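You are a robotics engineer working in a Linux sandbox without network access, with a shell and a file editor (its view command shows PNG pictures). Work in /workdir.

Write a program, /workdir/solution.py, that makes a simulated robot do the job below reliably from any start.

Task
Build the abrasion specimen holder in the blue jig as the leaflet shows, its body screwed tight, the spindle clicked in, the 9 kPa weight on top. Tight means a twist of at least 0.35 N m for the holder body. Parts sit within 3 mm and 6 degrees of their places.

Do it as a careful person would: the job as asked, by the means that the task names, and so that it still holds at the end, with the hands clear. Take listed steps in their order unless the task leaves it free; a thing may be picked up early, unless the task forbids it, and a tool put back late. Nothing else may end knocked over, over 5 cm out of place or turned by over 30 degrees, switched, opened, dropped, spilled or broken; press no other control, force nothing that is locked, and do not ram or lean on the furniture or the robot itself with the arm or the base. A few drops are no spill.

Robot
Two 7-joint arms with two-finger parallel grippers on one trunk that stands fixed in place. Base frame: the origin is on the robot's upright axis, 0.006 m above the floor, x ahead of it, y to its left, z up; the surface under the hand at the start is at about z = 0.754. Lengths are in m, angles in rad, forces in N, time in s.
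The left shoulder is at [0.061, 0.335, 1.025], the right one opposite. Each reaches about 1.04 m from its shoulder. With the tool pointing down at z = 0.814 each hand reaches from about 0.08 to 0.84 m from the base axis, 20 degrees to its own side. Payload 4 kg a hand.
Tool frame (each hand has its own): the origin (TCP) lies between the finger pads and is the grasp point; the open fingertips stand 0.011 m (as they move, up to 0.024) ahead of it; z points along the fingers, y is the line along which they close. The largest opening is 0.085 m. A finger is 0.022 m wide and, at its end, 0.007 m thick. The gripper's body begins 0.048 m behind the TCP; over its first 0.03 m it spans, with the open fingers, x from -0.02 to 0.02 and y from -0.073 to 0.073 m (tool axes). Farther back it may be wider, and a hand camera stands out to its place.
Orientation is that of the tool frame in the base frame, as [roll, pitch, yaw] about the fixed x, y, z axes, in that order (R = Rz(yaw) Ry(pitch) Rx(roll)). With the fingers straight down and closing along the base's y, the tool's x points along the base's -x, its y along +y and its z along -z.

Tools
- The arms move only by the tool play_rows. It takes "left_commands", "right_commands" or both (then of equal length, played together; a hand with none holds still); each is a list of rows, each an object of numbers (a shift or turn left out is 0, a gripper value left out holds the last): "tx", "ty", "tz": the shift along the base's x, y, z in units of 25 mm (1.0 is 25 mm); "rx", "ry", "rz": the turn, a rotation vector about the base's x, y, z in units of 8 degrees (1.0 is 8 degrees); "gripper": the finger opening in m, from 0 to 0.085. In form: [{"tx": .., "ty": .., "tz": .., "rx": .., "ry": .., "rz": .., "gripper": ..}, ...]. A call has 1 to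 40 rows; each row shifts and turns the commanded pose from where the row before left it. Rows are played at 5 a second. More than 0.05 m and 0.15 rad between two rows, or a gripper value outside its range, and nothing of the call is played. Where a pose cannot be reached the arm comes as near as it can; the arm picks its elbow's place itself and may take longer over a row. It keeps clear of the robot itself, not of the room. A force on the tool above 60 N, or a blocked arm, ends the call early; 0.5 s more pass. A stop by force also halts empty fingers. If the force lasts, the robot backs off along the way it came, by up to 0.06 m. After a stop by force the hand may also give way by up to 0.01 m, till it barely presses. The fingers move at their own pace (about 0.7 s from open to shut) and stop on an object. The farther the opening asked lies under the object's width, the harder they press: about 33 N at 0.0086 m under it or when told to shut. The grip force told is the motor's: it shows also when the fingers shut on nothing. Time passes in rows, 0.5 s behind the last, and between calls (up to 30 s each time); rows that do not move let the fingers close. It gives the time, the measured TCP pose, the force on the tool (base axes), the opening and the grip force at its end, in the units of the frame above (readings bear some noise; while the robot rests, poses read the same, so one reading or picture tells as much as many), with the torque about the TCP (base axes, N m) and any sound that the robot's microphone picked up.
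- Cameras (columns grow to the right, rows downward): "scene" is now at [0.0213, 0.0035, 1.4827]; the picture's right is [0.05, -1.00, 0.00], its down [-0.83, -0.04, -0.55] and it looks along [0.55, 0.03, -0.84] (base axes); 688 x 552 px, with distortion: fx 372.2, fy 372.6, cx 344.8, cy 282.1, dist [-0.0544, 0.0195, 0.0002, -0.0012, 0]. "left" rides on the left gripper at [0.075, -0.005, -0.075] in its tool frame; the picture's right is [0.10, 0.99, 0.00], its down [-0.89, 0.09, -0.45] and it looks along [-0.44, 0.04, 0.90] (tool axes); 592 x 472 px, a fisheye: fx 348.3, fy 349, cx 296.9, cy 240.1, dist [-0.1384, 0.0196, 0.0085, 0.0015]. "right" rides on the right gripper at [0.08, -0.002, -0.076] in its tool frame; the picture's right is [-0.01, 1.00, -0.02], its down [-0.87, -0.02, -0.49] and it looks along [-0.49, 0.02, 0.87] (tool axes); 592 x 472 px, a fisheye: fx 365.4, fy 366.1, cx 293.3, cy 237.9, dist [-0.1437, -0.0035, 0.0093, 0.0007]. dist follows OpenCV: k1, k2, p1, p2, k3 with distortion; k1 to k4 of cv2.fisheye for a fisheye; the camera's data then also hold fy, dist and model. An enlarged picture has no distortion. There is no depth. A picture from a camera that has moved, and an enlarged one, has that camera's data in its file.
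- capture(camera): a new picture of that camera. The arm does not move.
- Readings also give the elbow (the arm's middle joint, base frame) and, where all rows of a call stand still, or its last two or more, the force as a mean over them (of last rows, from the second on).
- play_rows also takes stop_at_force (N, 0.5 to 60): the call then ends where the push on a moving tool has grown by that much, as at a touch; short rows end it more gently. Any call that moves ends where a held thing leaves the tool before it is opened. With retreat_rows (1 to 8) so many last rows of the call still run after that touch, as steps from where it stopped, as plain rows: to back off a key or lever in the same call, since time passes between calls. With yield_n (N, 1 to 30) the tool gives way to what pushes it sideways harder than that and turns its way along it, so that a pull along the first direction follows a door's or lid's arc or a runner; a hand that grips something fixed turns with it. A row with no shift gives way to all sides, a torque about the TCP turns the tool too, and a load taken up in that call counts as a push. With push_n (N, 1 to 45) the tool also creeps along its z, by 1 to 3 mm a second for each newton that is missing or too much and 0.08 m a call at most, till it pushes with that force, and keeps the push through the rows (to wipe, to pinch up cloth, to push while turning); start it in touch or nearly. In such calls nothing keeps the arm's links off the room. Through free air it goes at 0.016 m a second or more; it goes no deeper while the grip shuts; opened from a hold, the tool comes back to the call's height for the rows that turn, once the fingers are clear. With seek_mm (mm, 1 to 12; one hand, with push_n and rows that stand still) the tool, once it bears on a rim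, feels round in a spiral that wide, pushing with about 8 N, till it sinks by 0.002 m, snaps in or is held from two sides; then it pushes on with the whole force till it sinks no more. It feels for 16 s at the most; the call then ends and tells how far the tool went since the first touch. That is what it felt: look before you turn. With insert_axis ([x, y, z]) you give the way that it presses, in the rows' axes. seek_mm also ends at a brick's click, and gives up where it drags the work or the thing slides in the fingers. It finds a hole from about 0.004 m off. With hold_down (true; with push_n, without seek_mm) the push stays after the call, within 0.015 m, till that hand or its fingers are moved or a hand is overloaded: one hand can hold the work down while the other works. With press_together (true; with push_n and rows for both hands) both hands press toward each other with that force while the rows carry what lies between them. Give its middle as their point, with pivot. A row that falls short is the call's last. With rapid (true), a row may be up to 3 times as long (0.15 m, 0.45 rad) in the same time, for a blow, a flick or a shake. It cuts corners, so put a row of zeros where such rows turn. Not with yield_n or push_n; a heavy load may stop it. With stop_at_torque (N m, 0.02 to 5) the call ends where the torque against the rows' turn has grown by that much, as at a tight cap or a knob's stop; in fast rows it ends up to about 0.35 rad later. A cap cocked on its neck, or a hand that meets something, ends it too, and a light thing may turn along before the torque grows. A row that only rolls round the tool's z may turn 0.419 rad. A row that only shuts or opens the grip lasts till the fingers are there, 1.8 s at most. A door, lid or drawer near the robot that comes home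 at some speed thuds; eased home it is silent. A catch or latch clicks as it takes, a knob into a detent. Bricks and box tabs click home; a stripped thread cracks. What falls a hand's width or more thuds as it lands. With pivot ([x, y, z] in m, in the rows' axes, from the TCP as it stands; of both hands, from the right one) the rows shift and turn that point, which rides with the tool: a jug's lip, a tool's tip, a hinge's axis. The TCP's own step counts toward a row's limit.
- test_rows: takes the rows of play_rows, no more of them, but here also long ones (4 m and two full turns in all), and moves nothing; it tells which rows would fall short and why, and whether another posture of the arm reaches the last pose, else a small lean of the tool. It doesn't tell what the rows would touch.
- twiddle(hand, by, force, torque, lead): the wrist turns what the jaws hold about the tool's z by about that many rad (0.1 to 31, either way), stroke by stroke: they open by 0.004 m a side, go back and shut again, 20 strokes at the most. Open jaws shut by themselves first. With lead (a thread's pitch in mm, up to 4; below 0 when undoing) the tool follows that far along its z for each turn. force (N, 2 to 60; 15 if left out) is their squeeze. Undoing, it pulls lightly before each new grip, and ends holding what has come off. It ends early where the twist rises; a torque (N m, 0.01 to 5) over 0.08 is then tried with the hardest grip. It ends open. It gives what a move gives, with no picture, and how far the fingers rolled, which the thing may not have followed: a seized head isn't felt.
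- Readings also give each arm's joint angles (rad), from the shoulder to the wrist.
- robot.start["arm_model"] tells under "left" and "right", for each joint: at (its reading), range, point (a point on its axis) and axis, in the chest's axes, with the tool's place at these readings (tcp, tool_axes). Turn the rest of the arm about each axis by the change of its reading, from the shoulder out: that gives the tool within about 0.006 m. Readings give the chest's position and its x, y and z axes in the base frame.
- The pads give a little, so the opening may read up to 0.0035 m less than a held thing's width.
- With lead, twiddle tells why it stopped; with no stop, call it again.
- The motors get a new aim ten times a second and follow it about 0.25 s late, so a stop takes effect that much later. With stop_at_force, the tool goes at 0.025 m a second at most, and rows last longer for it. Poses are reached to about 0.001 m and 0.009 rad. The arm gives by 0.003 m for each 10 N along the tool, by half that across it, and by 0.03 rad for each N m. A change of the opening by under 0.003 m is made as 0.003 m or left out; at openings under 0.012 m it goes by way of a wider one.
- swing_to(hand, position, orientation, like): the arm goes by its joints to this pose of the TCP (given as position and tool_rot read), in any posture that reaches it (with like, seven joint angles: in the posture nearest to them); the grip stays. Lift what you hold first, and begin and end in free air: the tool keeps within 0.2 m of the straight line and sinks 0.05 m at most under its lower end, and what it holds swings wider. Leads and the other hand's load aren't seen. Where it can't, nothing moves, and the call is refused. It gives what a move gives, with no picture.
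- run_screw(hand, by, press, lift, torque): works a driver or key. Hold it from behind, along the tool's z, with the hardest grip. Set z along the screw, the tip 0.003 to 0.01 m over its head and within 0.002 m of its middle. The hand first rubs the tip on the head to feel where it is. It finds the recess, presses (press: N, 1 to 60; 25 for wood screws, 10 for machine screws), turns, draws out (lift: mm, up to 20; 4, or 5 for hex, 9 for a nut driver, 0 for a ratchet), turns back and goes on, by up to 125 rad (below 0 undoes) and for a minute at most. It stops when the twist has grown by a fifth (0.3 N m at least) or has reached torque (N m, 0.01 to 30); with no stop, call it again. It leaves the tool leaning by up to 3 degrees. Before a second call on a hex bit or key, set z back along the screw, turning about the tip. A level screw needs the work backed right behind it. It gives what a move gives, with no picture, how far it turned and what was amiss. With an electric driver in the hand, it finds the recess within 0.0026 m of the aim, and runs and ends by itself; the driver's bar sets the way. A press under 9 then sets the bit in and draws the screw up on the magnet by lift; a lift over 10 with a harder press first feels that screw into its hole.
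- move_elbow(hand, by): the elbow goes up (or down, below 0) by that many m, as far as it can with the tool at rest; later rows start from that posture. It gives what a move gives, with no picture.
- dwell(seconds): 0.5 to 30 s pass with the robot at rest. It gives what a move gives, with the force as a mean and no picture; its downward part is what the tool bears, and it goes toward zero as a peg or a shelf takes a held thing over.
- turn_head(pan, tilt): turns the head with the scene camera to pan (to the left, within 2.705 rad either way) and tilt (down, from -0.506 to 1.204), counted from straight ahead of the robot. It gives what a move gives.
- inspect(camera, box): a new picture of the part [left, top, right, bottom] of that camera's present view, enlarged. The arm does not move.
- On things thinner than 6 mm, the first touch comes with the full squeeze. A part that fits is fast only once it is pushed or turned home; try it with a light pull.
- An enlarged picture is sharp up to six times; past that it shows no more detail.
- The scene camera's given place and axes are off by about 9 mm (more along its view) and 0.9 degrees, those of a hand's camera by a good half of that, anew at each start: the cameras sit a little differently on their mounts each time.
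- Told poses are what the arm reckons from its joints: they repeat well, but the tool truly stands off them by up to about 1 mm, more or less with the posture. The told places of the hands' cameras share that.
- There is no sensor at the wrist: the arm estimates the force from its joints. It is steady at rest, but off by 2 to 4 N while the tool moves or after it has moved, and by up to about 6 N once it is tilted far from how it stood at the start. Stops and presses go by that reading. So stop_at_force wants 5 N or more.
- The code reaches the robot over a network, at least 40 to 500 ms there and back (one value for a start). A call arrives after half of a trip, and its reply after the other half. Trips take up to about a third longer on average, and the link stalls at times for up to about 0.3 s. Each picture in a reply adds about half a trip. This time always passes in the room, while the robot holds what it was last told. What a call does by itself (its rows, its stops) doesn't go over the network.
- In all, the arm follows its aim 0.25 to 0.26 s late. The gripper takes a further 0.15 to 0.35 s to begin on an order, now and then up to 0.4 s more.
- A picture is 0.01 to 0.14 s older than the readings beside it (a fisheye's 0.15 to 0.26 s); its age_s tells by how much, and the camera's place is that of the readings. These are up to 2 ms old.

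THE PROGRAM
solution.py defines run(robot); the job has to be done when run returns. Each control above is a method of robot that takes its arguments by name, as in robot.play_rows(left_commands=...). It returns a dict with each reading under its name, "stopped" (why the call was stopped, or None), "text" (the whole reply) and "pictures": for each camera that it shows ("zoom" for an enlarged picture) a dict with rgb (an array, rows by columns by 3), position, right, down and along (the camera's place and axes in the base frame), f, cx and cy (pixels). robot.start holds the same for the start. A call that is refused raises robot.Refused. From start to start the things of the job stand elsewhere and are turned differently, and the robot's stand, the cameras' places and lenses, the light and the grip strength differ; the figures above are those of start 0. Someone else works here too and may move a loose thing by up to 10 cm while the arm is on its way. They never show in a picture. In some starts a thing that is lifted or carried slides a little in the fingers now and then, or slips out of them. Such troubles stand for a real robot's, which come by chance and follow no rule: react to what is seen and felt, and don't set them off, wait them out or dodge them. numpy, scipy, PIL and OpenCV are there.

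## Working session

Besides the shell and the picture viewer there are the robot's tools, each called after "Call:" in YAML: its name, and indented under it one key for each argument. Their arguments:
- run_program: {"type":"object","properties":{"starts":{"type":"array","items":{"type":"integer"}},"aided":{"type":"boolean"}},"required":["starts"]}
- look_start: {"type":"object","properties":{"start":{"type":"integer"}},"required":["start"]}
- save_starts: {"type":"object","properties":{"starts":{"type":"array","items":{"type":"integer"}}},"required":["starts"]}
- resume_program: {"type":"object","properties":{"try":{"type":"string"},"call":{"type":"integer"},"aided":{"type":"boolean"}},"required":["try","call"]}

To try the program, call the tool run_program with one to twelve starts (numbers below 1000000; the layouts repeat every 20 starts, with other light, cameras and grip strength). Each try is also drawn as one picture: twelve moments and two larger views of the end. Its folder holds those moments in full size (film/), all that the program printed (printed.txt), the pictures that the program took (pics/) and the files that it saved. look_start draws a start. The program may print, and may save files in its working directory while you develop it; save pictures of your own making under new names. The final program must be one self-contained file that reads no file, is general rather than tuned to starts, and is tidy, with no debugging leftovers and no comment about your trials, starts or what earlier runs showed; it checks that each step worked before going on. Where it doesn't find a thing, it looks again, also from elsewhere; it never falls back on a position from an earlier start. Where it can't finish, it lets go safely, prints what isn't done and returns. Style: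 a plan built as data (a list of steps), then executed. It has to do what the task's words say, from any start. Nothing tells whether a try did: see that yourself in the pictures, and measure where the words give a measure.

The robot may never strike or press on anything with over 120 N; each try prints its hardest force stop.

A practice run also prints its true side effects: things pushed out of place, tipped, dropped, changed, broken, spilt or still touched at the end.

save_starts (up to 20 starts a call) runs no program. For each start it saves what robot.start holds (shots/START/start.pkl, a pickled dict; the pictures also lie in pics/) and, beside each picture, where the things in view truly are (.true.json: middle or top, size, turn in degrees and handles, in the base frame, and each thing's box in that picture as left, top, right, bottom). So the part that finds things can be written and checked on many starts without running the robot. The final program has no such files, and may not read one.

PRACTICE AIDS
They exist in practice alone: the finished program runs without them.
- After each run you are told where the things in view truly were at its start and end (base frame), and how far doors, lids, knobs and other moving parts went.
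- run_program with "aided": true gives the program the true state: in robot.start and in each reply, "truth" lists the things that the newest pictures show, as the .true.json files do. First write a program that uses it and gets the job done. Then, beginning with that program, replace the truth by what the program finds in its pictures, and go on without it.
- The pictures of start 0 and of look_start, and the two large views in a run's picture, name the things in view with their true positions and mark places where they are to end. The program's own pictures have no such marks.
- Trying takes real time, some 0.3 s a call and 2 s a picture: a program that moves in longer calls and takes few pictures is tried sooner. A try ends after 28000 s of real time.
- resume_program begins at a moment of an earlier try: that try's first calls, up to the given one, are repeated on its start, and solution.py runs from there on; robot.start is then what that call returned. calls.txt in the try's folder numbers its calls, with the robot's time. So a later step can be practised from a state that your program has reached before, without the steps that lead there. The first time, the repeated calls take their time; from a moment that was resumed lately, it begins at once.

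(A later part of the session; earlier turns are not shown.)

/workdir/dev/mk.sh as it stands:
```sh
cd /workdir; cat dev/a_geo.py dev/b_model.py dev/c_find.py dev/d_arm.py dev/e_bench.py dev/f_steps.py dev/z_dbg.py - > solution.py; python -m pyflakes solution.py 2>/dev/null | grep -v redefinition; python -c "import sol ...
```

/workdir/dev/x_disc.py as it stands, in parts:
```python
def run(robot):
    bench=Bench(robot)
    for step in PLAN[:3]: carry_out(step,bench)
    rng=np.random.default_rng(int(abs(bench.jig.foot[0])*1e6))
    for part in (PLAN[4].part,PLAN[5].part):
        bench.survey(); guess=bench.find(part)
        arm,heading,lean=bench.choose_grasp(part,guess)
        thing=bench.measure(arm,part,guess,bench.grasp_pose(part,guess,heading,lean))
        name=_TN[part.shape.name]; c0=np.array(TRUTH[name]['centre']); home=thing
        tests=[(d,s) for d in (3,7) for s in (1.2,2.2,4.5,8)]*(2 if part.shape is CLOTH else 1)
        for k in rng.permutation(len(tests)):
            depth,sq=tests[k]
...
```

Call:
run_program:
  starts: [20,21,22,23,25,27,29,39]
  aided: true

```text
start 20: the program crashed; ended at 132 s after 99 calls; force stops 0; side effects: none; picture: runs/020_start20/film.png
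truly, at the start (base frame, m): clamp ring middle [0.434, 0.087, 0.763], turned 32.0 degrees; cloth specimen middle [0.583, 0.218, 0.78], turned -99.0 degrees; foam disc middle [0.594, 0.285, 0.781], turned -99.0 degrees; brass insert middle [0.384, 0.18, 0.768], turned -34.0 degrees; thin loading weight middle [0.607, -0.146, 0.765], turned -100.0 degrees; holder body middle [0.513, -0.147, 0.775], turned -165.0 degrees; holder spindle middle [0.575, 0.166, 0.824], turned -99.0 degrees; disc stand middle [0.585, 0.23, 0.77], turned -99.0 degrees; thick loading weight middle [0.537, -0.243, 0.77], turned -66.0 degrees; small spray bottle middle [0.673, 0.444, 0.874], turned 84.0 degrees; label middle [0.444, 0.554, 0.834], turned -80.0 degrees; label feeder middle [0.489, 0.562, 0.794], turned -80.0 degrees
truly, at the end (base frame, m): clamp ring middle [0.434, 0.087, 0.763], turned 32.0 degrees; cloth specimen middle [0.583, 0.218, 0.78], turned -99.0 degrees; foam disc middle [0.594, 0.285, 0.781], turned -99.0 degrees; brass insert middle [0.384, 0.18, 0.768], turned -34.0 degrees; thin loading weight middle [0.607, -0.146, 0.765], turned -100.0 degrees; holder body middle [0.513, -0.147, 0.775], turned -165.0 degrees; holder spindle middle [0.575, 0.166, 0.824], turned -99.0 degrees; label middle [0.444, 0.554, 0.834], turned -80.0 degrees; label feeder middle [0.489, 0.562, 0.794], turned -80.0 degrees; small spray bottle middle [0.673, 0.444, 0.874], turned 84.0 degrees
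Traceback (most recent call last):
  File "solution.py", line 1567, in run
    arm,heading,lean=bench.choose_grasp(part,guess)
                     ~~~~~~~~~~~~~~~~~~^^^^^^^^^^^^
  File "solution.py", line 1515, in g
    r=f(*a,**k); show(r,*a,**k); return r
  File "solution.py", line 1026, in choose_grasp
    for heading in HEADINGS] for place in (thing, self.seat(part, arm)))
                                                  ~~~~~~~~~^^^^^^^^^^^
  File "solution.py", line 951, in seat
    return self.in_jig(part.shape, self.stack[part.base] + part.seat * self.jig.tall * MM, arm)
                                   ~~~~~~~~~~^^^^^^^^^^^
KeyError: Shape(name='clamp ring', colour=((-0.17, 0.15), (-0.2, 0.22), (4.3, 5.7)), proof=0.55, slabs=(Slab(outer=25, low=0, high=7, inner=19.7, bevel=0.0, lead_in=0.0, sides=6, bore_sides=0, aspect=1.0), Slab(outer=19.7, low=0, high=2.8, inner=14.1, bevel=0.0, lead_in=0.0, sides=0, bore_sides=0, aspect=1.0), Slab(outer=22.7, low=7, high=17.4, inner=19.7, bevel=0.0, lead_in=1.5, sides=0, bore_sides=0, aspect=1.0)))

start 21: the program crashed; ended at 147 s after 93 calls; force stops 0; side effects: none; picture: runs/020_start21/film.png
truly, at the start (base frame, m): clamp ring middle [0.603, -0.068, 0.699], turned -11.0 degrees; cloth specimen middle [0.49, 0.122, 0.715], turned -85.0 degrees; foam disc middle [0.485, 0.183, 0.716], turned -85.0 degrees; brass insert middle [0.494, -0.222, 0.703], turned -42.0 degrees; thin loading weight middle [0.427, -0.06, 0.701], turned 118.0 degrees; holder body middle [0.392, 0.211, 0.71], turned 109.0 degrees; holder spindle middle [0.51, 0.064, 0.755], turned -109.0 degrees; reagent jar middle [0.656, 0.118, 0.753], turned -123.0 degrees; disc stand middle [0.489, 0.133, 0.705],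 turned -85.0 degrees; leaflet middle [0.802, -0.182, 0.819], turned -112.0 degrees; label middle [0.56, 0.423, 0.763], turned -101.0 degrees; label feeder middle [0.601, 0.415, 0.726], turned -101.0 degrees; thick loading weight middle [0.35, -0.326, 0.705], turned -70.0 degrees; blue mailer right inner wall middle [0.591, 0.576, 0.691], turned to 0.0 degrees (shut 90.0, open 0.0)
truly, at the end (base frame, m): clamp ring middle [0.603, -0.068, 0.699], turned -11.0 degrees; cloth specimen middle [0.49, 0.122, 0.715], turned -85.0 degrees; foam disc middle [0.485, 0.183, 0.716], turned -85.0 degrees; brass insert middle [0.494, -0.222, 0.703], turned -42.0 degrees; thin loading weight middle [0.427, -0.06, 0.701], turned 118.0 degrees; holder body middle [0.392, 0.211, 0.71], turned 109.0 degrees; holder spindle middle [0.51, 0.064, 0.755], turned -109.0 degrees; label middle [0.56, 0.423, 0.763], turned -101.0 degrees; thick loading weight middle [0.35, -0.326, 0.705], turned -70.0 degrees; label feeder middle [0.601, 0.415, 0.726], turned -101.0 degrees; blue mailer right front ear middle [0.52, 0.657, 0.691], turned to -0.0 degrees (shut 90.0, open 0.0); blue mailer right inner wall middle [0.591, 0.576, 0.691], turned to 0.0 degrees (shut 90.0, open 0.0); blue mailer right wall top middle [0.595, 0.607, 0.691], turned to 0.0 degrees (shut 90.0, open 0.0); blue mailer right outer wall middle [0.598, 0.639, 0.691], turned to -0.0 degrees (shut 90.0, open 0.0)
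truly, parts that move: blue mailer right inner wall turns from 90 (shut) to 0 (open) degrees: 0 at the start, 0 to 0 on the way, 0 at the end; blue mailer right front ear turns from 90 (shut) to 0 (open) degrees: -0 at the start, -0 to -0 on the way, -0 at the end; blue mailer right wall top turns from 90 (shut) to 0 (open) degrees: 0 at the start, 0 to 0 on the way, 0 at the end; blue mailer right outer wall turns from 90 (shut) to 0 (open) degrees: -0 at the start, -0 to -0 on the way, -0 at the end
Traceback (most recent call last):
  File "solution.py", line 1567, in run
    arm,heading,lean=bench.choose_grasp(part,guess)
                     ~~~~~~~~~~~~~~~~~~^^^^^^^^^^^^
  File "solution.py", line 1515, in g
    r=f(*a,**k); show(r,*a,**k); return r
  File "solution.py", line 1026, in choose_grasp
    for heading in HEADINGS] for place in (thing, self.seat(part, arm)))
                                                  ~~~~~~~~~^^^^^^^^^^^
  File "solution.py", line 951, in seat
    return self.in_jig(part.shape, self.stack[part.base] + part.seat * self.jig.tall * MM, arm)
                                   ~~~~~~~~~~^^^^^^^^^^^
KeyError: Shape(name='clamp ring', colour=((-0.17, 0.15), (-0.2, 0.22), (4.3, 5.7)), proof=0.55, slabs=(Slab(outer=25, low=0, high=7, inner=19.7, bevel=0.0, lead_in=0.0, sides=6, bore_sides=0, aspect=1.0), Slab(outer=19.7, low=0, high=2.8, inner=14.1, bevel=0.0, lead_in=0.0, sides=0, bore_sides=0, aspect=1.0), Slab(outer=22.7, low=7, high=17.4, inner=19.7, bevel=0.0, lead_in=1.5, sides=0, bore_sides=0, aspect=1.0)))

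start 22: the program crashed; ended at 124 s after 92 calls; force stops 0; side effects: none; picture: runs/020_start22/film.png
truly, at the start (base frame, m): clamp ring middle [0.257, 0.02, 0.835], turned 139.0 degrees; cloth specimen middle [0.447, 0.183, 0.852], turned -79.0 degrees; foam disc middle [0.434, 0.245, 0.853], turned -79.0 degrees; brass insert middle [0.297, -0.084, 0.839], turned -25.0 degrees; thin loading weight middle [0.407, -0.152, 0.837], turned -60.0 degrees; holder body middle [0.344, 0.289, 0.846], turned -141.0 degrees; holder spindle middle [0.437, 0.114, 0.892], turned 10.0 degrees; disc stand middle [0.444, 0.194, 0.842], turned -79.0 degrees; thick loading weight middle [0.301, -0.278, 0.842], turned -60.0 degrees; lab beaker middle [0.47, -0.375, 0.876], turned 148.0 degrees; leaflet middle [0.721, -0.028, 0.967], turned -98.0 degrees; label middle [0.499, 0.532, 0.905], turned -100.0 degrees; label feeder middle [0.544, 0.524, 0.865], turned -100.0 degrees
truly, at the end (base frame, m): clamp ring middle [0.257, 0.02, 0.835], turned 139.0 degrees; cloth specimen middle [0.447, 0.183, 0.852], turned -79.0 degrees; foam disc middle [0.434, 0.245, 0.853], turned -79.0 degrees; brass insert middle [0.297, -0.084, 0.839], turned -25.0 degrees; thin loading weight middle [0.407, -0.152, 0.837], turned -60.0 degrees; holder body middle [0.344, 0.289, 0.846], turned -141.0 degrees; holder spindle middle [0.437, 0.114, 0.892], turned 10.0 degrees; label middle [0.499, 0.532, 0.905], turned -100.0 degrees; lab beaker middle [0.47, -0.375, 0.876], turned 148.0 degrees; label feeder middle [0.544, 0.524, 0.865], turned -100.0 degrees; thick loading weight middle [0.301, -0.278, 0.842], turned -60.0 degrees; disc stand middle [0.444, 0.194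, 0.842], turned -79.0 degrees
Traceback (most recent call last):
  File "solution.py", line 1567, in run
    arm,heading,lean=bench.choose_grasp(part,guess)
                     ~~~~~~~~~~~~~~~~~~^^^^^^^^^^^^
  File "solution.py", line 1515, in g
    r=f(*a,**k); show(r,*a,**k); return r
  File "solution.py", line 1026, in choose_grasp
    for heading in HEADINGS] for place in (thing, self.seat(part, arm)))
                                                  ~~~~~~~~~^^^^^^^^^^^
  File "solution.py", line 951, in seat
    return self.in_jig(part.shape, self.stack[part.base] + part.seat * self.jig.tall * MM, arm)
                                   ~~~~~~~~~~^^^^^^^^^^^
KeyError: Shape(name='clamp ring', colour=((-0.17, 0.15), (-0.2, 0.22), (4.3, 5.7)), proof=0.55, slabs=(Slab(outer=25, low=0, high=7, inner=19.7, bevel=0.0, lead_in=0.0, sides=6, bore_sides=0, aspect=1.0), Slab(outer=19.7, low=0, high=2.8, inner=14.1, bevel=0.0, lead_in=0.0, sides=0, bore_sides=0, aspect=1.0), Slab(outer=22.7, low=7, high=17.4, inner=19.7, bevel=0.0, lead_in=1.5, sides=0, bore_sides=0, aspect=1.0)))

start 23: the program crashed; ended at 141 s after 94 calls; force stops 0; side effects: none; picture: runs/020_start23/film.png
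truly, at the start (base frame, m): clamp ring middle [0.518, 0.033, 0.703], turned -66.0 degrees; cloth specimen middle [0.625, 0.107, 0.718], turned -108.0 degrees; foam disc middle [0.645, 0.17, 0.719], turned -108.0 degrees; brass insert middle [0.368, -0.268, 0.707], turned -12.0 degrees; thin loading weight middle [0.432, -0.163, 0.704], turned -125.0 degrees; holder body middle [0.503, -0.258, 0.713], turned 96.0 degrees; holder spindle middle [0.609, 0.057, 0.76], turned -108.0 degrees; label middle [0.513, 0.398, 0.767], turned -89.0 degrees; thick loading weight middle [0.471, -0.345, 0.71], turned -115.0 degrees; label feeder middle [0.555, 0.399, 0.731], turned -89.0 degrees; disc stand middle [0.629, 0.119, 0.709], turned -108.0 degrees; conical flask middle [0.671, -0.357, 0.765], turned 27.0 degrees; blue mailer right lid wing middle [0.53, 0.506, 0.696], turned to 0.0 degrees (shut 90.0, open 0.0); reagent jar middle [0.836, 0.351, 0.757], turned -34.0 degrees; blue mailer right back ear middle [0.456, 0.542, 0.696], turned to 0.0 degrees (shut 90.0, open 0.0); blue mailer right inner wall middle [0.349, 0.524, 0.696], turned to 0.0 degrees (shut 90.0, open 0.0)
truly, at the end (base frame, m): clamp ring middle [0.518, 0.033, 0.703], turned -66.0 degrees; cloth specimen middle [0.625, 0.107, 0.718], turned -108.0 degrees; foam disc middle [0.645, 0.17, 0.719], turned -108.0 degrees; brass insert middle [0.368, -0.268, 0.707], turned -12.0 degrees; thin loading weight middle [0.432, -0.163, 0.704], turned -125.0 degrees; holder body middle [0.503, -0.258, 0.713], turned 96.0 degrees; holder spindle middle [0.609, 0.057, 0.76], turned -108.0 degrees; label middle [0.513, 0.398, 0.767], turned -89.0 degrees; blue mailer right inner wall middle [0.349, 0.524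, 0.696], turned to 0.0 degrees (shut 90.0, open 0.0); blue mailer right wall top middle [0.366, 0.551, 0.696], turned to 0.0 degrees (shut 90.0, open 0.0); thick loading weight middle [0.471, -0.345, 0.71], turned -115.0 degrees; label feeder middle [0.555, 0.399, 0.731], turned -89.0 degrees; blue mailer right outer wall middle [0.383, 0.578, 0.696], turned to -0.0 degrees (shut 90.0, open 0.0); blue mailer right back ear middle [0.456, 0.542, 0.696], turned to 0.0 degrees (shut 90.0, open 0.0); blue mailer right lid wing middle [0.53, 0.506, 0.696], turned to 0.0 degrees (shut 90.0, open 0.0); blue mailer right front ear middle [0.321, 0.629, 0.696], turned to -0.0 degrees (shut 90.0, open 0.0)
truly, parts that move: blue mailer right lid wing turns from 90 (shut) to 0 (open) degrees: 0 at the start, 0 to 0 on the way, 0 at the end; blue mailer right back ear turns from 90 (shut) to 0 (open) degrees: 0 at the start, 0 to 0 on the way, 0 at the end; blue mailer right inner wall turns from 90 (shut) to 0 (open) degrees: 0 at the start, 0 to 0 on the way, 0 at the end; blue mailer right wall top turns from 90 (shut) to 0 (open) degrees: 0 at the start, 0 to 0 on the way, 0 at the end; blue mailer right outer wall turns from 90 (shut) to 0 (open) degrees: -0 at the start, -0 to -0 on the way, -0 at the end; blue mailer right front ear turns from 90 (shut) to 0 (open) degrees: -0 at the start, -0 to -0 on the way, -0 at the end
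Traceback (most recent call last):
  File "solution.py", line 1567, in run
    arm,heading,lean=bench.choose_grasp(part,guess)
                     ~~~~~~~~~~~~~~~~~~^^^^^^^^^^^^
  File "solution.py", line 1515, in g
    r=f(*a,**k); show(r,*a,**k); return r
  File "solution.py", line 1026, in choose_grasp
    for heading in HEADINGS] for place in (thing, self.seat(part, arm)))
                                                  ~~~~~~~~~^^^^^^^^^^^
  File "solution.py", line 951, in seat
    return self.in_jig(part.shape, self.stack[part.base] + part.seat * self.jig.tall * MM, arm)
                                   ~~~~~~~~~~^^^^^^^^^^^
KeyError: Shape(name='clamp ring', colour=((-0.17, 0.15), (-0.2, 0.22), (4.3, 5.7)), proof=0.55, slabs=(Slab(outer=25, low=0, high=7, inner=19.7, bevel=0.0, lead_in=0.0, sides=6, bore_sides=0, aspect=1.0), Slab(outer=19.7, low=0, high=2.8, inner=14.1, bevel=0.0, lead_in=0.0, sides=0, bore_sides=0, aspect=1.0), Slab(outer=22.7, low=7, high=17.4, inner=19.7, bevel=0.0, lead_in=1.5, sides=0, bore_sides=0, aspect=1.0)))

start 25: the program crashed; ended at 150 s after 94 calls; force stops 0; side effects: none; picture: runs/020_start25/film.png
truly, at the start (base frame, m): clamp ring middle [0.412, 0.021, 0.73], turned -14.0 degrees; cloth specimen middle [0.668, 0.043, 0.745], turned -97.0 degrees; foam disc middle [0.676, 0.102, 0.746], turned -97.0 degrees; brass insert middle [0.379, -0.082, 0.734], turned 108.0 degrees; thin loading weight middle [0.626, -0.262, 0.732], turned -102.0 degrees; holder body middle [0.646, -0.081, 0.74], turned -16.0 degrees; holder spindle middle [0.64, -0.012, 0.78], turned -80.0 degrees; thick loading weight middle [0.448, -0.335, 0.737], turned -44.0 degrees; label middle [0.573, 0.348, 0.794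], turned -96.0 degrees; disc stand middle [0.67, 0.054, 0.736], turned -97.0 degrees; label feeder middle [0.614, 0.344, 0.758], turned -96.0 degrees; steel wash pot middle [0.878, 0.205, 0.779], turned -52.0 degrees; leaflet middle [0.835, -0.168, 0.849], turned -101.0 degrees; blue mailer right lid wing middle [0.621, 0.459, 0.723], turned to 0.0 degrees (shut 90.0, open 0.0)
truly, at the end (base frame, m): clamp ring middle [0.412, 0.021, 0.73], turned -14.0 degrees; cloth specimen middle [0.668, 0.043, 0.745], turned -97.0 degrees; foam disc middle [0.676, 0.102, 0.746], turned -97.0 degrees; brass insert middle [0.379, -0.082, 0.734], turned 108.0 degrees; thin loading weight middle [0.626, -0.262, 0.732], turned -102.0 degrees; holder body middle [0.646, -0.081, 0.74], turned -16.0 degrees; holder spindle middle [0.64, -0.012, 0.78], turned -80.0 degrees; label middle [0.573, 0.348, 0.794], turned -96.0 degrees; thick loading weight middle [0.448, -0.335, 0.737], turned -44.0 degrees; blue mailer right inner wall middle [0.452, 0.519, 0.723], turned to 0.0 degrees (shut 90.0, open 0.0); blue mailer right wall top middle [0.475, 0.54, 0.723], turned to 0.0 degrees (shut 90.0, open 0.0); blue mailer right outer wall middle [0.498, 0.562, 0.723], turned to -0.0 degrees (shut 90.0, open 0.0); blue mailer right front ear middle [0.45, 0.625, 0.723], turned to -0.0 degrees (shut 90.0, open 0.0); blue mailer right back ear middle [0.558, 0.511, 0.723], turned to 0.0 degrees (shut 90.0, open 0.0); label feeder middle [0.614, 0.344, 0.758], turned -96.0 degrees
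truly, parts that move: blue mailer right lid wing turns from 90 (shut) to 0 (open) degrees: 0 at the start, 0 to 0 on the way, 0 at the end; blue mailer right inner wall turns from 90 (shut) to 0 (open) degrees: 0 at the start, 0 to 0 on the way, 0 at the end; blue mailer right wall top turns from 90 (shut) to 0 (open) degrees: 0 at the start, 0 to 0 on the way, 0 at the end; blue mailer right outer wall turns from 90 (shut) to 0 (open) degrees: -0 at the start, -0 to -0 on the way, -0 at the end; blue mailer right front ear turns from 90 (shut) to 0 (open) degrees: -0 at the start, -0 to -0 on the way, -0 at the end; blue mailer right back ear turns from 90 (shut) to 0 (open) degrees: 0 at the start, 0 to 0 on the way, 0 at the end
Traceback (most recent call last):
  File "solution.py", line 1567, in run
    arm,heading,lean=bench.choose_grasp(part,guess)
                     ~~~~~~~~~~~~~~~~~~^^^^^^^^^^^^
  File "solution.py", line 1515, in g
    r=f(*a,**k); show(r,*a,**k); return r
  File "solution.py", line 1026, in choose_grasp
    for heading in HEADINGS] for place in (thing, self.seat(part, arm)))
                                                  ~~~~~~~~~^^^^^^^^^^^
  File "solution.py", line 951, in seat
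    return self.in_jig(part.shape, self.stack[part.base] + part.seat * self.jig.tall * MM, arm)
                                   ~~~~~~~~~~^^^^^^^^^^^
KeyError: Shape(name='clamp ring', colour=((-0.17, 0.15), (-0.2, 0.22), (4.3, 5.7)), proof=0.55, slabs=(Slab(outer=25, low=0, high=7, inner=19.7, bevel=0.0, lead_in=0.0, sides=6, bore_sides=0, aspect=1.0), Slab(outer=19.7, low=0, high=2.8, inner=14.1, bevel=0.0, lead_in=0.0, sides=0, bore_sides=0, aspect=1.0), Slab(outer=22.7, low=7, high=17.4, inner=19.7, bevel=0.0, lead_in=1.5, sides=0, bore_sides=0, aspect=1.0)))

start 27: the program crashed; ended at 126 s after 91 calls; force stops 0; side effects: none; picture: runs/020_start27/film.png
truly, at the start (base frame, m): clamp ring middle [0.636, -0.217, 0.685], turned -80.0 degrees; cloth specimen middle [0.592, 0.172, 0.7], turned -65.0 degrees; foam disc middle [0.565, 0.228, 0.701], turned -65.0 degrees; brass insert middle [0.398, 0.134, 0.689], turned 81.0 degrees; thin loading weight middle [0.659, 0.032, 0.687], turned 93.0 degrees; holder body middle [0.467, 0.108, 0.695], turned -43.0 degrees; holder spindle middle [0.595, 0.118, 0.736], turned -28.0 degrees; thick loading weight middle [0.533, -0.285, 0.691], turned -22.0 degrees; label middle [0.478, 0.441, 0.747], turned -82.0 degrees; disc stand middle [0.587, 0.182, 0.691], turned -65.0 degrees; label feeder middle [0.517, 0.447, 0.712], turned -82.0 degrees; small spray bottle middle [0.793, -0.249, 0.782], turned 45.0 degrees; steel wash pot middle [0.675, 0.42, 0.733], turned 38.0 degrees; leaflet middle [0.819, 0.07, 0.801], turned -90.0 degrees
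truly, at the end (base frame, m): clamp ring middle [0.636, -0.217, 0.685], turned -80.0 degrees; cloth specimen middle [0.592, 0.172, 0.7], turned -65.0 degrees; foam disc middle [0.565, 0.228, 0.701], turned -65.0 degrees; brass insert middle [0.398, 0.134, 0.689], turned 81.0 degrees; thin loading weight middle [0.659, 0.032, 0.687], turned 93.0 degrees; holder body middle [0.467, 0.108, 0.695], turned -43.0 degrees; holder spindle middle [0.595, 0.118, 0.736], turned -28.0 degrees; label middle [0.478, 0.441, 0.747], turned -82.0 degrees; label feeder middle [0.517, 0.447, 0.712], turned -82.0 degrees
Traceback (most recent call last):
  File "solution.py", line 1567, in run
    arm,heading,lean=bench.choose_grasp(part,guess)
                     ~~~~~~~~~~~~~~~~~~^^^^^^^^^^^^
  File "solution.py", line 1515, in g
    r=f(*a,**k); show(r,*a,**k); return r
  File "solution.py", line 1026, in choose_grasp
    for heading in HEADINGS] for place in (thing, self.seat(part, arm)))
                                                  ~~~~~~~~~^^^^^^^^^^^
  File "solution.py", line 951, in seat
    return self.in_jig(part.shape, self.stack[part.base] + part.seat * self.jig.tall * MM, arm)
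                                   ~~~~~~~~~~^^^^^^^^^^^
KeyError: Shape(name='clamp ring', colour=((-0.17, 0.15), (-0.2, 0.22), (4.3, 5.7)), proof=0.55, slabs=(Slab(outer=25, low=0, high=7, inner=19.7, bevel=0.0, lead_in=0.0, sides=6, bore_sides=0, aspect=1.0), Slab(outer=19.7, low=0, high=2.8, inner=14.1, bevel=0.0, lead_in=0.0, sides=0, bore_sides=0, aspect=1.0), Slab(outer=22.7, low=7, high=17.4, inner=19.7, bevel=0.0, lead_in=1.5, sides=0, bore_sides=0, aspect=1.0)))

start 29: the program crashed; ended at 155 s after 98 calls; force stops 0; side effects: none; picture: runs/020_start29/film.png
truly, at the start (base frame, m): clamp ring middle [0.375, 0.104, 0.726], turned 39.0 degrees; cloth specimen middle [0.563, -0.078, 0.74], turned -90.0 degrees; foam disc middle [0.563, -0.013, 0.741], turned -90.0 degrees; brass insert middle [0.321, -0.218, 0.73], turned 78.0 degrees; thin loading weight middle [0.35, -0.052, 0.728], turned -177.0 degrees; holder body middle [0.333, -0.133, 0.736], turned 48.0 degrees; holder spindle middle [0.544, -0.131, 0.774], turned -74.0 degrees; label middle [0.428, 0.305, 0.79], turned -92.0 degrees; label feeder middle [0.469, 0.304, 0.754], turned -92.0 degrees; thick loading weight middle [0.342, -0.361, 0.733], turned -129.0 degrees; leaflet middle [0.743, -0.228, 0.845], turned -101.0 degrees; steel wash pot middle [0.768, 0.143, 0.775], turned 31.0 degrees; disc stand middle [0.563, -0.066, 0.732], turned -90.0 degrees; blue mailer right front ear middle [0.437, 0.45, 0.72], turned to -0.0 degrees (shut 90.0, open 0.0); blue mailer right inner wall middle [0.542, 0.468, 0.72], turned to 0.0 degrees (shut 90.0, open 0.0); blue mailer right wall top middle [0.517, 0.487, 0.72], turned to 0.0 degrees (shut 90.0, open 0.0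)
truly, at the end (base frame, m): clamp ring middle [0.375, 0.104, 0.726], turned 39.0 degrees; cloth specimen middle [0.563, -0.078, 0.74], turned -90.0 degrees; foam disc middle [0.563, -0.013, 0.741], turned -90.0 degrees; brass insert middle [0.321, -0.218, 0.73], turned 78.0 degrees; thin loading weight middle [0.35, -0.052, 0.728], turned -177.0 degrees; holder body middle [0.333, -0.133, 0.736], turned 48.0 degrees; holder spindle middle [0.544, -0.131, 0.774], turned -74.0 degrees; label middle [0.428, 0.305, 0.79], turned -92.0 degrees; thick loading weight middle [0.342, -0.361, 0.733], turned -129.0 degrees; blue mailer front wall middle [0.351, 0.516, 0.72], turned to 0.0 degrees (shut 90.0, open 0.0); blue mailer right front ear middle [0.437, 0.45, 0.72], turned to -0.0 degrees (shut 90.0, open 0.0); label feeder middle [0.469, 0.304, 0.754], turned -92.0 degrees; blue mailer middle [0.4, 0.579, 0.72], turned -38.0 degrees; blue mailer right outer wall middle [0.493, 0.506, 0.72], turned to -0.0 degrees (shut 90.0, open 0.0); blue mailer right wall top middle [0.517, 0.487, 0.72], turned to 0.0 degrees (shut 90.0, open 0.0); blue mailer left front ear middle [0.266, 0.584, 0.72], turned to -0.0 degrees (shut 90.0, open 0.0)
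truly, parts that move: blue mailer right front ear turns from 90 (shut) to 0 (open) degrees: -0 at the start, -0 to -0 on the way, -0 at the end; blue mailer right inner wall turns from 90 (shut) to 0 (open) degrees: 0 at the start, 0 to 0 on the way, 0 at the end; blue mailer right wall top turns from 90 (shut) to 0 (open) degrees: 0 at the start, 0 to 0 on the way, 0 at the end; blue mailer front wall turns from 90 (shut) to 0 (open) degrees: 0 at the start, 0 to 0 on the way, 0 at the end; blue mailer right outer wall turns from 90 (shut) to 0 (open) degrees: -0 at the start, -0 to -0 on the way, -0 at the end; blue mailer left front ear turns from 90 (shut) to 0 (open) degrees: -0 at the start, -0 to -0 on the way, -0 at the end
Traceback (most recent call last):
  File "solution.py", line 1567, in run
    arm,heading,lean=bench.choose_grasp(part,guess)
                     ~~~~~~~~~~~~~~~~~~^^^^^^^^^^^^
  File "solution.py", line 1515, in g
    r=f(*a,**k); show(r,*a,**k); return r
  File "solution.py", line 1026, in choose_grasp
    for heading in HEADINGS] for place in (thing, self.seat(part, arm)))
                                                  ~~~~~~~~~^^^^^^^^^^^
  File "solution.py", line 951, in seat
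    return self.in_jig(part.shape, self.stack[part.base] + part.seat * self.jig.tall * MM, arm)
                                   ~~~~~~~~~~^^^^^^^^^^^
KeyError: Shape(name='clamp ring', colour=((-0.17, 0.15), (-0.2, 0.22), (4.3, 5.7)), proof=0.55, slabs=(Slab(outer=25, low=0, high=7, inner=19.7, bevel=0.0, lead_in=0.0, sides=6, bore_sides=0, aspect=1.0), Slab(outer=19.7, low=0, high=2.8, inner=14.1, bevel=0.0, lead_in=0.0, sides=0, bore_sides=0, aspect=1.0), Slab(outer=22.7, low=7, high=17.4, inner=19.7, bevel=0.0, lead_in=1.5, sides=0, bore_sides=0, aspect=1.0)))

start 39: the program crashed; ended at 146 s after 109 calls; force stops 0; side effects: none; picture: runs/020_start39/film.png
truly, at the start (base frame, m): clamp ring middle [0.743, 0.183, 0.737], turned -80.0 degrees; cloth specimen middle [0.561, 0.132, 0.755], turned -84.0 degrees; foam disc middle [0.554, 0.2, 0.756], turned -84.0 degrees; brass insert middle [0.451, 0.161, 0.742], turned 20.0 degrees; thin loading weight middle [0.503, -0.008, 0.739], turned -14.0 degrees; holder body middle [0.415, 0.001, 0.749], turned -116.0 degrees; holder spindle middle [0.567, 0.079, 0.801], turned -84.0 degrees; steel wash pot middle [0.545, -0.248, 0.79], turned -152.0 degrees; thick loading weight middle [0.454, -0.303, 0.744], turned -113.0 degrees; disc stand middle [0.56, 0.145, 0.744], turned -84.0 degrees; leaflet middle [0.862, -0.157, 0.866], turned -110.0 degrees; label middle [0.643, 0.489, 0.806], turned -99.0 degrees; label feeder middle [0.687, 0.482, 0.767], turned -99.0 degrees
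truly, at the end (base frame, m): clamp ring middle [0.743, 0.183, 0.737], turned -80.0 degrees; cloth specimen middle [0.561, 0.132, 0.755], turned -84.0 degrees; foam disc middle [0.554, 0.2, 0.756], turned -84.0 degrees; brass insert middle [0.451, 0.161, 0.742], turned 20.0 degrees; thin loading weight middle [0.503, -0.008, 0.739], turned -14.0 degrees; holder body middle [0.415, 0.001, 0.749], turned -116.0 degrees; holder spindle middle [0.567, 0.079, 0.801], turned -84.0 degrees; thick loading weight middle [0.454, -0.303, 0.744], turned -113.0 degrees; label middle [0.643, 0.489, 0.806], turned -99.0 degrees
Traceback (most recent call last):
  File "solution.py", line 1567, in run
    arm,heading,lean=bench.choose_grasp(part,guess)
                     ~~~~~~~~~~~~~~~~~~^^^^^^^^^^^^
  File "solution.py", line 1515, in g
    r=f(*a,**k); show(r,*a,**k); return r
  File "solution.py", line 1026, in choose_grasp
    for heading in HEADINGS] for place in (thing, self.seat(part, arm)))
                                                  ~~~~~~~~~^^^^^^^^^^^
  File "solution.py", line 951, in seat
    return self.in_jig(part.shape, self.stack[part.base] + part.seat * self.jig.tall * MM, arm)
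                                   ~~~~~~~~~~^^^^^^^^^^^
KeyError: Shape(name='clamp ring', colour=((-0.17, 0.15), (-0.2, 0.22), (4.3, 5.7)), proof=0.55, slabs=(Slab(outer=25, low=0, high=7, inner=19.7, bevel=0.0, lead_in=0.0, sides=6, bore_sides=0, aspect=1.0), Slab(outer=19.7, low=0, high=2.8, inner=14.1, bevel=0.0, lead_in=0.0, sides=0, bore_sides=0, aspect=1.0), Slab(outer=22.7, low=7, high=17.4, inner=19.7, bevel=0.0, lead_in=1.5, sides=0, bore_sides=0, aspect=1.0)))
```

```bash
cd /workdir && grep -c SETBACK runs/020_*/dbg.txt; grep -h "calib " runs/020_*/dbg.txt | cut -c1-150 | awk '{print $6,$8}' | tr '\n' ' '; sed -i 's/^    rng=np.random/    bench.stack.update({RING:0,CLOTH:0.003})\n    rng=np.random/' dev/x_disc.py && sh dev/mk.sh < dev/x_disc.py
```

```text
runs/020_start20/dbg.txt:0
runs/020_start21/dbg.txt:0
runs/020_start22/dbg.txt:0
runs/020_start23/dbg.txt:0
runs/020_start25/dbg.txt:0
runs/020_start27/dbg.txt:0
runs/020_start29/dbg.txt:0
runs/020_start39/dbg.txt:0
left m0.80 right m0.79 right m0.83 left m0.82 right m0.81 left m0.81 right m0.81 left m0.83 right m0.81 left m0.85 right m0.83 left m0.85 right m0.82 left m0.83 right m0.79 left m0.76 
```

Call:
run_program:
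  starts: [20,22,27]
  aided: true

```text
start 20: the program ran to its end; ended at 586 s after 449 calls; force stops 0; side effects: mister tipped; mister was pushed out of place; picture: runs/021_start20/film.png
truly, at the start (base frame, m): clamp ring middle [0.434, 0.087, 0.763], turned 32.0 degrees; cloth specimen middle [0.583, 0.218, 0.78], turned -99.0 degrees; foam disc middle [0.594, 0.285, 0.781], turned -99.0 degrees; brass insert middle [0.384, 0.18, 0.768], turned -34.0 degrees; thin loading weight middle [0.607, -0.146, 0.765], turned -100.0 degrees; holder body middle [0.513, -0.147, 0.775], turned -165.0 degrees; holder spindle middle [0.575, 0.166, 0.824], turned -99.0 degrees; disc stand middle [0.585, 0.23, 0.77], turned -99.0 degrees; thick loading weight middle [0.537, -0.243, 0.77], turned -66.0 degrees; small spray bottle middle [0.673, 0.444, 0.874], turned 84.0 degrees; label middle [0.444, 0.554, 0.834], turned -80.0 degrees; label feeder middle [0.489, 0.562, 0.794], turned -80.0 degrees
truly, at the end (base frame, m): clamp ring middle [0.434, 0.087, 0.763], turned 32.0 degrees; cloth specimen middle [0.57, 0.21, 0.777], turned -73.0 degrees; foam disc middle [0.594, 0.285, 0.781], turned -98.0 degrees; brass insert middle [0.384, 0.18, 0.768], turned -34.0 degrees; thin loading weight middle [0.607, -0.146, 0.765], turned -100.0 degrees; holder body middle [0.513, -0.147, 0.775], turned -165.0 degrees; holder spindle middle [0.575, 0.166, 0.824], turned -99.0 degrees; disc stand middle [0.585, 0.23, 0.77], turned -99.0 degrees; small spray bottle middle [0.675, 0.367, 0.799], turned 40.0 degrees; label feeder middle [0.489, 0.562, 0.794], turned -80.0 degrees; label middle [0.444, 0.554, 0.834], turned -80.0 degrees; leaflet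 middle [0.843, 0.089, 0.896], turned -92.0 degrees
truly, parts that move: blue mailer right lid wing turns from 90 (shut) to 0 (open) degrees: 0 at the start, 0 to 0 on the way, 0 at the end

start 22: the program ran to its end; ended at 839 s after 656 calls; force stops 0; side effects: none; picture: runs/021_start22/film.png
truly, at the start (base frame, m): clamp ring middle [0.257, 0.02, 0.835], turned 139.0 degrees; cloth specimen middle [0.447, 0.183, 0.852], turned -79.0 degrees; foam disc middle [0.434, 0.245, 0.853], turned -79.0 degrees; brass insert middle [0.297, -0.084, 0.839], turned -25.0 degrees; thin loading weight middle [0.407, -0.152, 0.837], turned -60.0 degrees; holder body middle [0.344, 0.289, 0.846], turned -141.0 degrees; holder spindle middle [0.437, 0.114, 0.892], turned 10.0 degrees; disc stand middle [0.444, 0.194, 0.842], turned -79.0 degrees; thick loading weight middle [0.301, -0.278, 0.842], turned -60.0 degrees; lab beaker middle [0.47, -0.375, 0.876], turned 148.0 degrees; leaflet middle [0.721, -0.028, 0.967], turned -98.0 degrees; label middle [0.499, 0.532, 0.905], turned -100.0 degrees; label feeder middle [0.544, 0.524, 0.865], turned -100.0 degrees
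truly, at the end (base frame, m): clamp ring middle [0.257, 0.02, 0.835], turned 139.0 degrees; cloth specimen middle [0.447, 0.183, 0.852], turned -65.0 degrees; foam disc middle [0.435, 0.245, 0.853], turned -75.0 degrees; brass insert middle [0.297, -0.084, 0.839], turned -25.0 degrees; thin loading weight middle [0.407, -0.152, 0.837], turned -60.0 degrees; holder body middle [0.344, 0.289, 0.846], turned -141.0 degrees; holder spindle middle [0.437, 0.114, 0.892], turned 10.0 degrees; disc stand middle [0.444, 0.194, 0.842], turned -79.0 degrees; label middle [0.499, 0.532, 0.905], turned -100.0 degrees; label feeder middle [0.544, 0.524, 0.865], turned -100.0 degrees; lab beaker middle [0.47, -0.375, 0.876], turned 148.0 degrees; lab bottle middle [0.777, 0.36, 0.901], turned -156.0 degrees; thick loading weight middle [0.301, -0.278, 0.842], turned -60.0 degrees; leaflet middle [0.721, -0.028, 0.967], turned -98.0 degrees

start 27: the program ran to its end; ended at 852 s after 663 calls; force stops 0; side effects: none; picture: runs/021_start27/film.png
truly, at the start (base frame, m): clamp ring middle [0.636, -0.217, 0.685], turned -80.0 degrees; cloth specimen middle [0.592, 0.172, 0.7], turned -65.0 degrees; foam disc middle [0.565, 0.228, 0.701], turned -65.0 degrees; brass insert middle [0.398, 0.134, 0.689], turned 81.0 degrees; thin loading weight middle [0.659, 0.032, 0.687], turned 93.0 degrees; holder body middle [0.467, 0.108, 0.695], turned -43.0 degrees; holder spindle middle [0.595, 0.118, 0.736], turned -28.0 degrees; thick loading weight middle [0.533, -0.285, 0.691], turned -22.0 degrees; label middle [0.478, 0.441, 0.747], turned -82.0 degrees; disc stand middle [0.587, 0.182, 0.691], turned -65.0 degrees; label feeder middle [0.517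, 0.447, 0.712], turned -82.0 degrees; small spray bottle middle [0.793, -0.249, 0.782], turned 45.0 degrees; steel wash pot middle [0.675, 0.42, 0.733], turned 38.0 degrees; leaflet middle [0.819, 0.07, 0.801], turned -90.0 degrees
truly, at the end (base frame, m): clamp ring middle [0.636, -0.217, 0.685], turned -80.0 degrees; cloth specimen middle [0.592, 0.17, 0.7], turned -57.0 degrees; foam disc middle [0.567, 0.228, 0.701], turned -61.0 degrees; brass insert middle [0.398, 0.134, 0.689], turned 81.0 degrees; thin loading weight middle [0.659, 0.032, 0.687], turned 93.0 degrees; holder body middle [0.467, 0.108, 0.695], turned -43.0 degrees; holder spindle middle [0.595, 0.118, 0.736], turned -28.0 degrees; disc stand middle [0.587, 0.182, 0.691], turned -65.0 degrees; steel wash pot middle [0.675, 0.42, 0.733], turned 38.0 degrees; label feeder middle [0.517, 0.447, 0.712], turned -82.0 degrees; label middle [0.478, 0.441, 0.747], turned -82.0 degrees; leaflet middle [0.819, 0.07, 0.801], turned -90.0 degrees; conical flask middle [0.884, 0.45, 0.745], turned 114.0 degrees; blue mailer right inner wall middle [0.435, 0.613, 0.678], turned to 0.0 degrees (shut 90.0, open 0.0); blue mailer right wall top middle [0.419, 0.638, 0.678], turned to 0.0 degrees (shut 90.0, open 0.0)
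truly, parts that move: blue mailer right inner wall turns from 90 (shut) to 0 (open) degrees: 0 at the start, 0 to 0 on the way, 0 at the end; blue mailer right wall top turns from 90 (shut) to 0 (open) degrees: 0 at the start, 0 to 0 on the way, 0 at the end; blue mailer right front ear turns from 90 (shut) to 0 (open) degrees: -0 at the start, -0 to -0 on the way, -0 at the end; blue mailer right outer wall turns from 90 (shut) to 0 (open) degrees: -0 at the start, -0 to -0 on the way, -0 at the end
```

```bash
cd /workdir && for d in runs/021_*; do echo $d; grep -h "TEST\|left the" $d/dbg.txt | sed 's/^.*TEST//; s/array//g' | cut -c1-170; done
```

```text
runs/021_start20
 cloth 119 depth 7 sq 4.5 real 3.6 F 0.1 (([ 0.28,  1.1 , -3.8 ]), 2) (([-0.16,  1.34, -4.3 ]), 2) after [1. 0. 0.] 0
 cloth 148 depth 3 sq 2.2 real 2.3 F 0.1 (([ 1.08,  1.36, -0.9 ]), 6) (([ 1.23,  1.07, -1.7 ]), 6) after [1. 1. 0.] 0
 cloth 167 depth 3 sq 8 real 7.5 F 0.1 (([-0.66,  0.29, -9.1 ]), 8) (([-0.03,  0.55, -9.1 ]), 7) after [1. 0. 0.] 0
 cloth 191 depth 7 sq 1.2 real 1.6 F 0.2 (([0.11, 1.  , 1.  ]), 1) (([-1.08,  0.58,  2.  ]), 2) after [ 0. -2.  0.] 0
 cloth 215 depth 3 sq 4.5 real 5.8 F 0.2 (([-0.52,  1.28, -8.5 ]), 3) (([ 0.08,  0.5 , -8.1 ]), 4) after [1. 0. 0.] 0
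[235 t307 c19 r363]   call {} ['stopped in row 2 (left hand): the held thing left the tool']
 cloth 237 depth 3 sq 4.5 real 4.3 F 0.1 (([-9.66, -4.34, 19.86]), 33) (([-11.85,  -6.24,  22.3 ]), 31) after [-13.  -8.  -3.] 30
 foam  274 depth 7 sq 2.2 real 2.3 F 0.2 (([-0.01, -0.2 , -2.4 ]), 0) (([ 0.43,  0.06, -2.9 ]), 0) after [0. 0. 0.] 0
 foam  295 depth 3 sq 1.2 real 1.6 F 0.1 (([ 0.05, -0.15, -1.3 ]), 1) (([-0.64, -0.01, -1.6 ]), 0) after [1. 0. 0.] 0
 foam  314 depth 3 sq 8 real 8.3 F 0.0 (([-0.34,  0.6 , -4.8 ]), 1) (([-0.44,  0.48, -4.9 ]), 1) after [ 0. -1.  0.] 0
 foam  333 depth 7 sq 8 real 7.8 F 0.8 (([-0.77,  0.33, -4.7 ]), 1) (([ 0.32,  0.23, -5.  ]), 1) after [0. 0. 0.] 0
 foam  358 depth 3 sq 2.2 real 1.8 F 0.2 (([-0.23,  0.52, -2.1 ]), 2) (([-0.1 , -0.07, -2.7 ]), 2) after [0. 0. 0.] 0
 foam  382 depth 3 sq 4.5 real 3.8 F 0.1 (([-0.2 , -0.07, -3.  ]), 2) (([ 0.2 , -0.44, -3.1 ]), 2) after [ 0. -1.  0.] 0
 foam  405 depth 7 sq 1.2 real 1.8 F 0.5 (([-0.67,  0.57, -1.9 ]), 0) (([ 0.06,  0.27, -1.3 ]), 1) after [-1. -1.  0.] 0
 foam  430 depth 7 sq 4.5 real 4.8 F 0.1 (([-0.35,  0.5 , -3.7 ]), 2) (([-0.14, -0.29, -3.9 ]), 1) after [0. 0. 0.] 0
runs/021_start22
 cloth 108 depth 3 sq 8 real 8.9 F 0.1 (([ -0.16,   0.88, -10.7 ]), 10) (([  0.24,   1.22, -11.4 ]), 11) after [0. 1. 0.] 0
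 cloth 136 depth 7 sq 2.2 real 1.7 F 0.0 (([ 0.65,  0.44, -1.9 ]), 6) (([ 0.76,  0.44, -1.21]), 8) after [1. 1. 0.] 0
 cloth 161 depth 3 sq 4.5 real 5.0 F 0.1 (([ 1.45,  0.55, -7.7 ]), 8) (([ 1.12,  0.94, -8.  ]), 8) after [0. 0. 0.] 0
 cloth 181 depth 3 sq 8 real 7.0 F 0.1 (([  0.4 ,   0.87, -11.3 ]), 9) (([  1.53,   1.41, -11.11]), 11) after [-1.  0.  0.] 0
 cloth 209 depth 3 sq 2.2 real 2.1 F 0.1 (([-0.42, -0.02, -3.4 ]), 10) (([ 0.26,  0.14, -4.  ]), 10) after [0. 0. 0.] 0
 cloth 235 depth 7 sq 1.2 real 2.1 F 0.0 (([-0.47, -0.12, -4.2 ]), 4) (([-0.4 ,  0.25, -4.6 ]), 5) after [0. 0. 0.] 0
 cloth 254 depth 7 sq 4.5 real 4.1 F 0.2 (([ 0.07,  0.62, -4.9 ]), 1) (([-0.24,  0.21, -5.8 ]), 3) after [1. 0. 0.] 0
 cloth 273 depth 7 sq 8 real 8.0 F 0.1 (([  0.4 ,   1.23, -13.9 ]), 6) (([  0.01,   1.1 , -13.7 ]), 7) after [0. 0. 0.] 0
 cloth 302 depth 3 sq 2.2 real 3.7 F 0.1 (([ 0.42,  1.66, -5.4 ]), 9) (([-0.19,  1.33, -5.6 ]), 11) after [0. 0. 0.] 0
 cloth 321 depth 7 sq 8 real 7.7 F 0.0 (([ -0.4 ,  -1.08, -11.6 ]), 11) (([  0.41,  -0.68, -12.  ]), 11) after [0. 1. 0.] 0
 cloth 346 depth 3 sq 1.2 real 1.7 F 0.0 (([-0.22, -0.11, -4.  ]), 5) (([ 0.55,  0.43, -3.8 ]), 6) after [0. 0. 0.] 0
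 cloth 369 depth 3 sq 4.5 real 5.0 F 0.0 (([ 0.09,  1.02, -1.4 ]), 17) (([ 0.18,  2.72, 17.2 ]), 14) after [3. 2. 0.] 0
 cloth 391 depth 3 sq 1.2 real 2.1 F 0.0 (([ 0.5 , -0.04, -8.8 ]), 2) (([ 0.8 , -0.33, -8.8 ]), 3) after [0. 0. 0.] 0
 cloth 411 depth 7 sq 1.2 real 1.7 F 0.1 (([ 0.13,  0.39, -8.5 ]), 1) (([ 0.52, -0.41, -8.6 ]), 1) after [0. 1. 0.] 0
 cloth 433 depth 7 sq 2.2 real 2.1 F 0.0 (([-0.26,  0.  , -8.5 ]), 0) (([ 0.22,  0.4 , -8.3 ]), 1) after [0. 0. 0.] 0
 cloth 451 depth 7 sq 4.5 real 5.0 F 0.0 (([-0.16,  0.32, -9.9 ]), 2) (([  0.05,   0.61, -10.5 ]), 4) after [0. 0. 0.] 0
 foam  489 depth 3 sq 4.5 real 4.8 F 0.5 (([ 0.06,  1.08, -4.2 ]), 4) (([ 0.39,  0.7 , -4.7 ]), 3) after [1. 1. 0.] 0
 foam  514 depth 7 sq 4.5 real 4.8 F 0.6 (([-0.3 ,  0.33, -3.7 ]), 0) (([-0.8 ,  0.99, -4.1 ]), 1) after [1. 0. 0.] 0
 foam  539 depth 3 sq 2.2 real 2.3 F 0.2 (([-0.46,  1.21, -2.6 ]), 1) (([-0.24,  1.15, -3.3 ]), 2) after [0. 0. 0.] 0
 foam  558 depth 3 sq 8 real 8.4 F 0.8 (([-0.97,  0.36, -4.9 ]), 5) (([-0.45, -0.14, -5.2 ]), 5) after [0. 1. 0.] 0
 foam  584 depth 7 sq 1.2 real 1.2 F 0.1 (([ 0.01,  0.91, -1.9 ]), 0) (([-0.53,  1.42, -1.6 ]), 2) after [1. 1. 0.] 0
 foam  602 depth 7 sq 8 real 8.4 F 0.4 (([-0.67,  0.89, -6.2 ]), 1) (([-0.55,  1.53, -5.5 ]), 2) after [1. 0. 0.] 0
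 foam  626 depth 3 sq 1.2 real 1.9 F 1.0 (([-0.98,  1.04, -2.9 ]), 0) (([ 0.02,  1.07, -2.2 ]), 1) after [1. 0. 0.] 0
 foam  645 depth 7 sq 2.2 real 2.3 F 0.6 (([-0.49,  1.46, -2.5 ]), 1) (([-0.4 ,  1.17, -3.1 ]), 2) after [1. 0. 0.] 0
runs/021_start27
 cloth 106 depth 3 sq 2.2 real 2.0 F 0.1 (([ 0.3 , -0.02, -4.3 ]), 14) (([-0.83,  0.19, -4.3 ]), 13) after [ 0. -1.  0.] 0
 cloth 132 depth 7 sq 4.5 real 4.3 F 0.1 (([-0.74, -0.67, -5.  ]), 5) (([-0.24,  0.03, -5.2 ]), 6) after [ 0. -1.  0.] 0
 cloth 154 depth 3 sq 8 real 8.1 F 0.0 (([ 0.18, -0.09, -6.2 ]), 12) (([-0.24, -0.18, -7.  ]), 11) after [0. 0. 0.] 0
 cloth 177 depth 7 sq 8 real 8.1 F 0.0 (([ 0.19, -0.16, -7.6 ]), 28) (([ 0.81, -0.04, -6.4 ]), 18) after [0. 1. 0.] 0
 cloth 203 depth 3 sq 1.2 real 2.0 F 0.0 (([-1.22, -0.38, -1.19]), 6) (([-0.36, -0.29, -2.  ]), 7) after [ 0. -2.  0.] 0
 cloth 229 depth 7 sq 1.2 real 1.7 F 0.0 (([-0.13, -0.13, -2.4 ]), 12) (([-0.03, -0.05, -2.4 ]), 4) after [0. 0. 0.] 0
 cloth 252 depth 7 sq 8 real 7.7 F 0.0 (([ 0.46, -0.21, -8.4 ]), 22) (([-0.44,  0.1 , -8.8 ]), 22) after [0. 1. 0.] 0
 cloth 274 depth 3 sq 8 real 6.6 F 3.6 (([-1.27, -0.25, -6.3 ]), 2) (([-1.07, -0.79, -6.3 ]), 2) after [ 0. -1.  0.] 0
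 cloth 295 depth 7 sq 2.2 real 1.7 F 0.0 (([ 0.38,  0.28, -5.1 ]), 2) (([ 0.56,  0.2 , -5.  ]), 2) after [1. 0. 0.] 0
 cloth 313 depth 7 sq 2.2 real 2.0 F 0.0 (([-0.64, -0.36, -0.4 ]), 20) (([ 0.02, -0.91, 19.  ]), 0) after [-3. -1.  0.] 0
 cloth 333 depth 7 sq 4.5 real 4.3 F 0.0 (([-0.75,  0.17, -3.2 ]), 16) (([-0.42,  0.27, -2.8 ]), 10) after [ 0. -1.  0.] 0
[365 t468 c22 r607]   call {} ['stopped in row 7 (left hand): the held thing left the tool']
 cloth 359 depth 3 sq 4.5 real 3.2 F 2.7 (([-1.29,  0.39, -3.5 ]), 32) (([-2.48, -0.47, -2.9 ]), 35) after [-1.  2.  0.] 0
 cloth 381 depth 3 sq 2.2 real 2.0 F 0.1 (([ 0.63, -0.25, -3.5 ]), 17) (([ 0.62,  0.15, -3.1 ]), 17) after [-1.  1.  0.] 0
 cloth 412 depth 3 sq 1.2 real 1.3 F 0.0 (([-0.12, -0.7 , -1.5 ]), 3) (([ 0.38, -0.5 , -0.2 ]), 5) after [0. 0. 0.] 0
 cloth 431 depth 3 sq 4.5 real 4.3 F 0.1 (([-1.49, -0.39, -7.5 ]), 10) (([-1.11, -0.08, -7.4 ]), 8) after [ 0. -1.  0.] 0
 cloth 459 depth 7 sq 1.2 real 0.9 F 0.1 (([-1.03, -1.06,  0.6 ]), 0) (([-1.43, -0.04,  2.  ]), 4) after [ 0. -2.  0.] 0
 foam  494 depth 7 sq 4.5 real 4.7 F 0.3 (([ 0.92, -0.1 , -4.3 ]), 2) (([ 0.84,  0.1 , -4.29]), 3) after [0. 0. 0.] 0
 foam  515 depth 3 sq 8 real 7.4 F 0.4 (([ 0.14, -0.29, -6.7 ]), 1) (([ 0.37,  0.12, -6.9 ]), 1) after [1. 0. 0.] 0
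 foam  538 depth 3 sq 1.2 real 1.3 F 0.6 (([ 0.39, -0.17, -2.5 ]), 3) (([ 0.59,  0.2 , -2.5 ]), 2) after [0. 1. 0.] 0
 foam  560 depth 7 sq 1.2 real 1.3 F 0.1 (([ 0.2 ,  1.07, -2.  ]), 6) (([ 0.4 ,  0.88, -2.3 ]), 2) after [0. 0. 0.] 0
 foam  580 depth 7 sq 8 real 8.1 F 0.1 (([-0.13,  0.39, -5.3 ]), 1) (([ 0.18,  0.39, -6.2 ]), 0) after [0. 0. 0.] 0
 foam  603 depth 3 sq 4.5 real 6.2 F 0.2 (([ 0.06, -0.35, -4.5 ]), 1) (([-0.67, -0.54, -5.3 ]), 0) after [0. 0. 0.] 0
 foam  630 depth 3 sq 2.2 real 1.7 F 0.3 (([ 0.3 , -0.09, -3.1 ]), 5) (([ 0.71,  0.43, -3.9 ]), 4) after [0. 0. 0.] 0
 foam  650 depth 7 sq 2.2 real 1.3 F 0.2 (([-0.14,  0.39, -5.4 ]), 5) (([ 0.16,  0.19, -5.9 ]), 5) after [1. 0. 0.] 0
```

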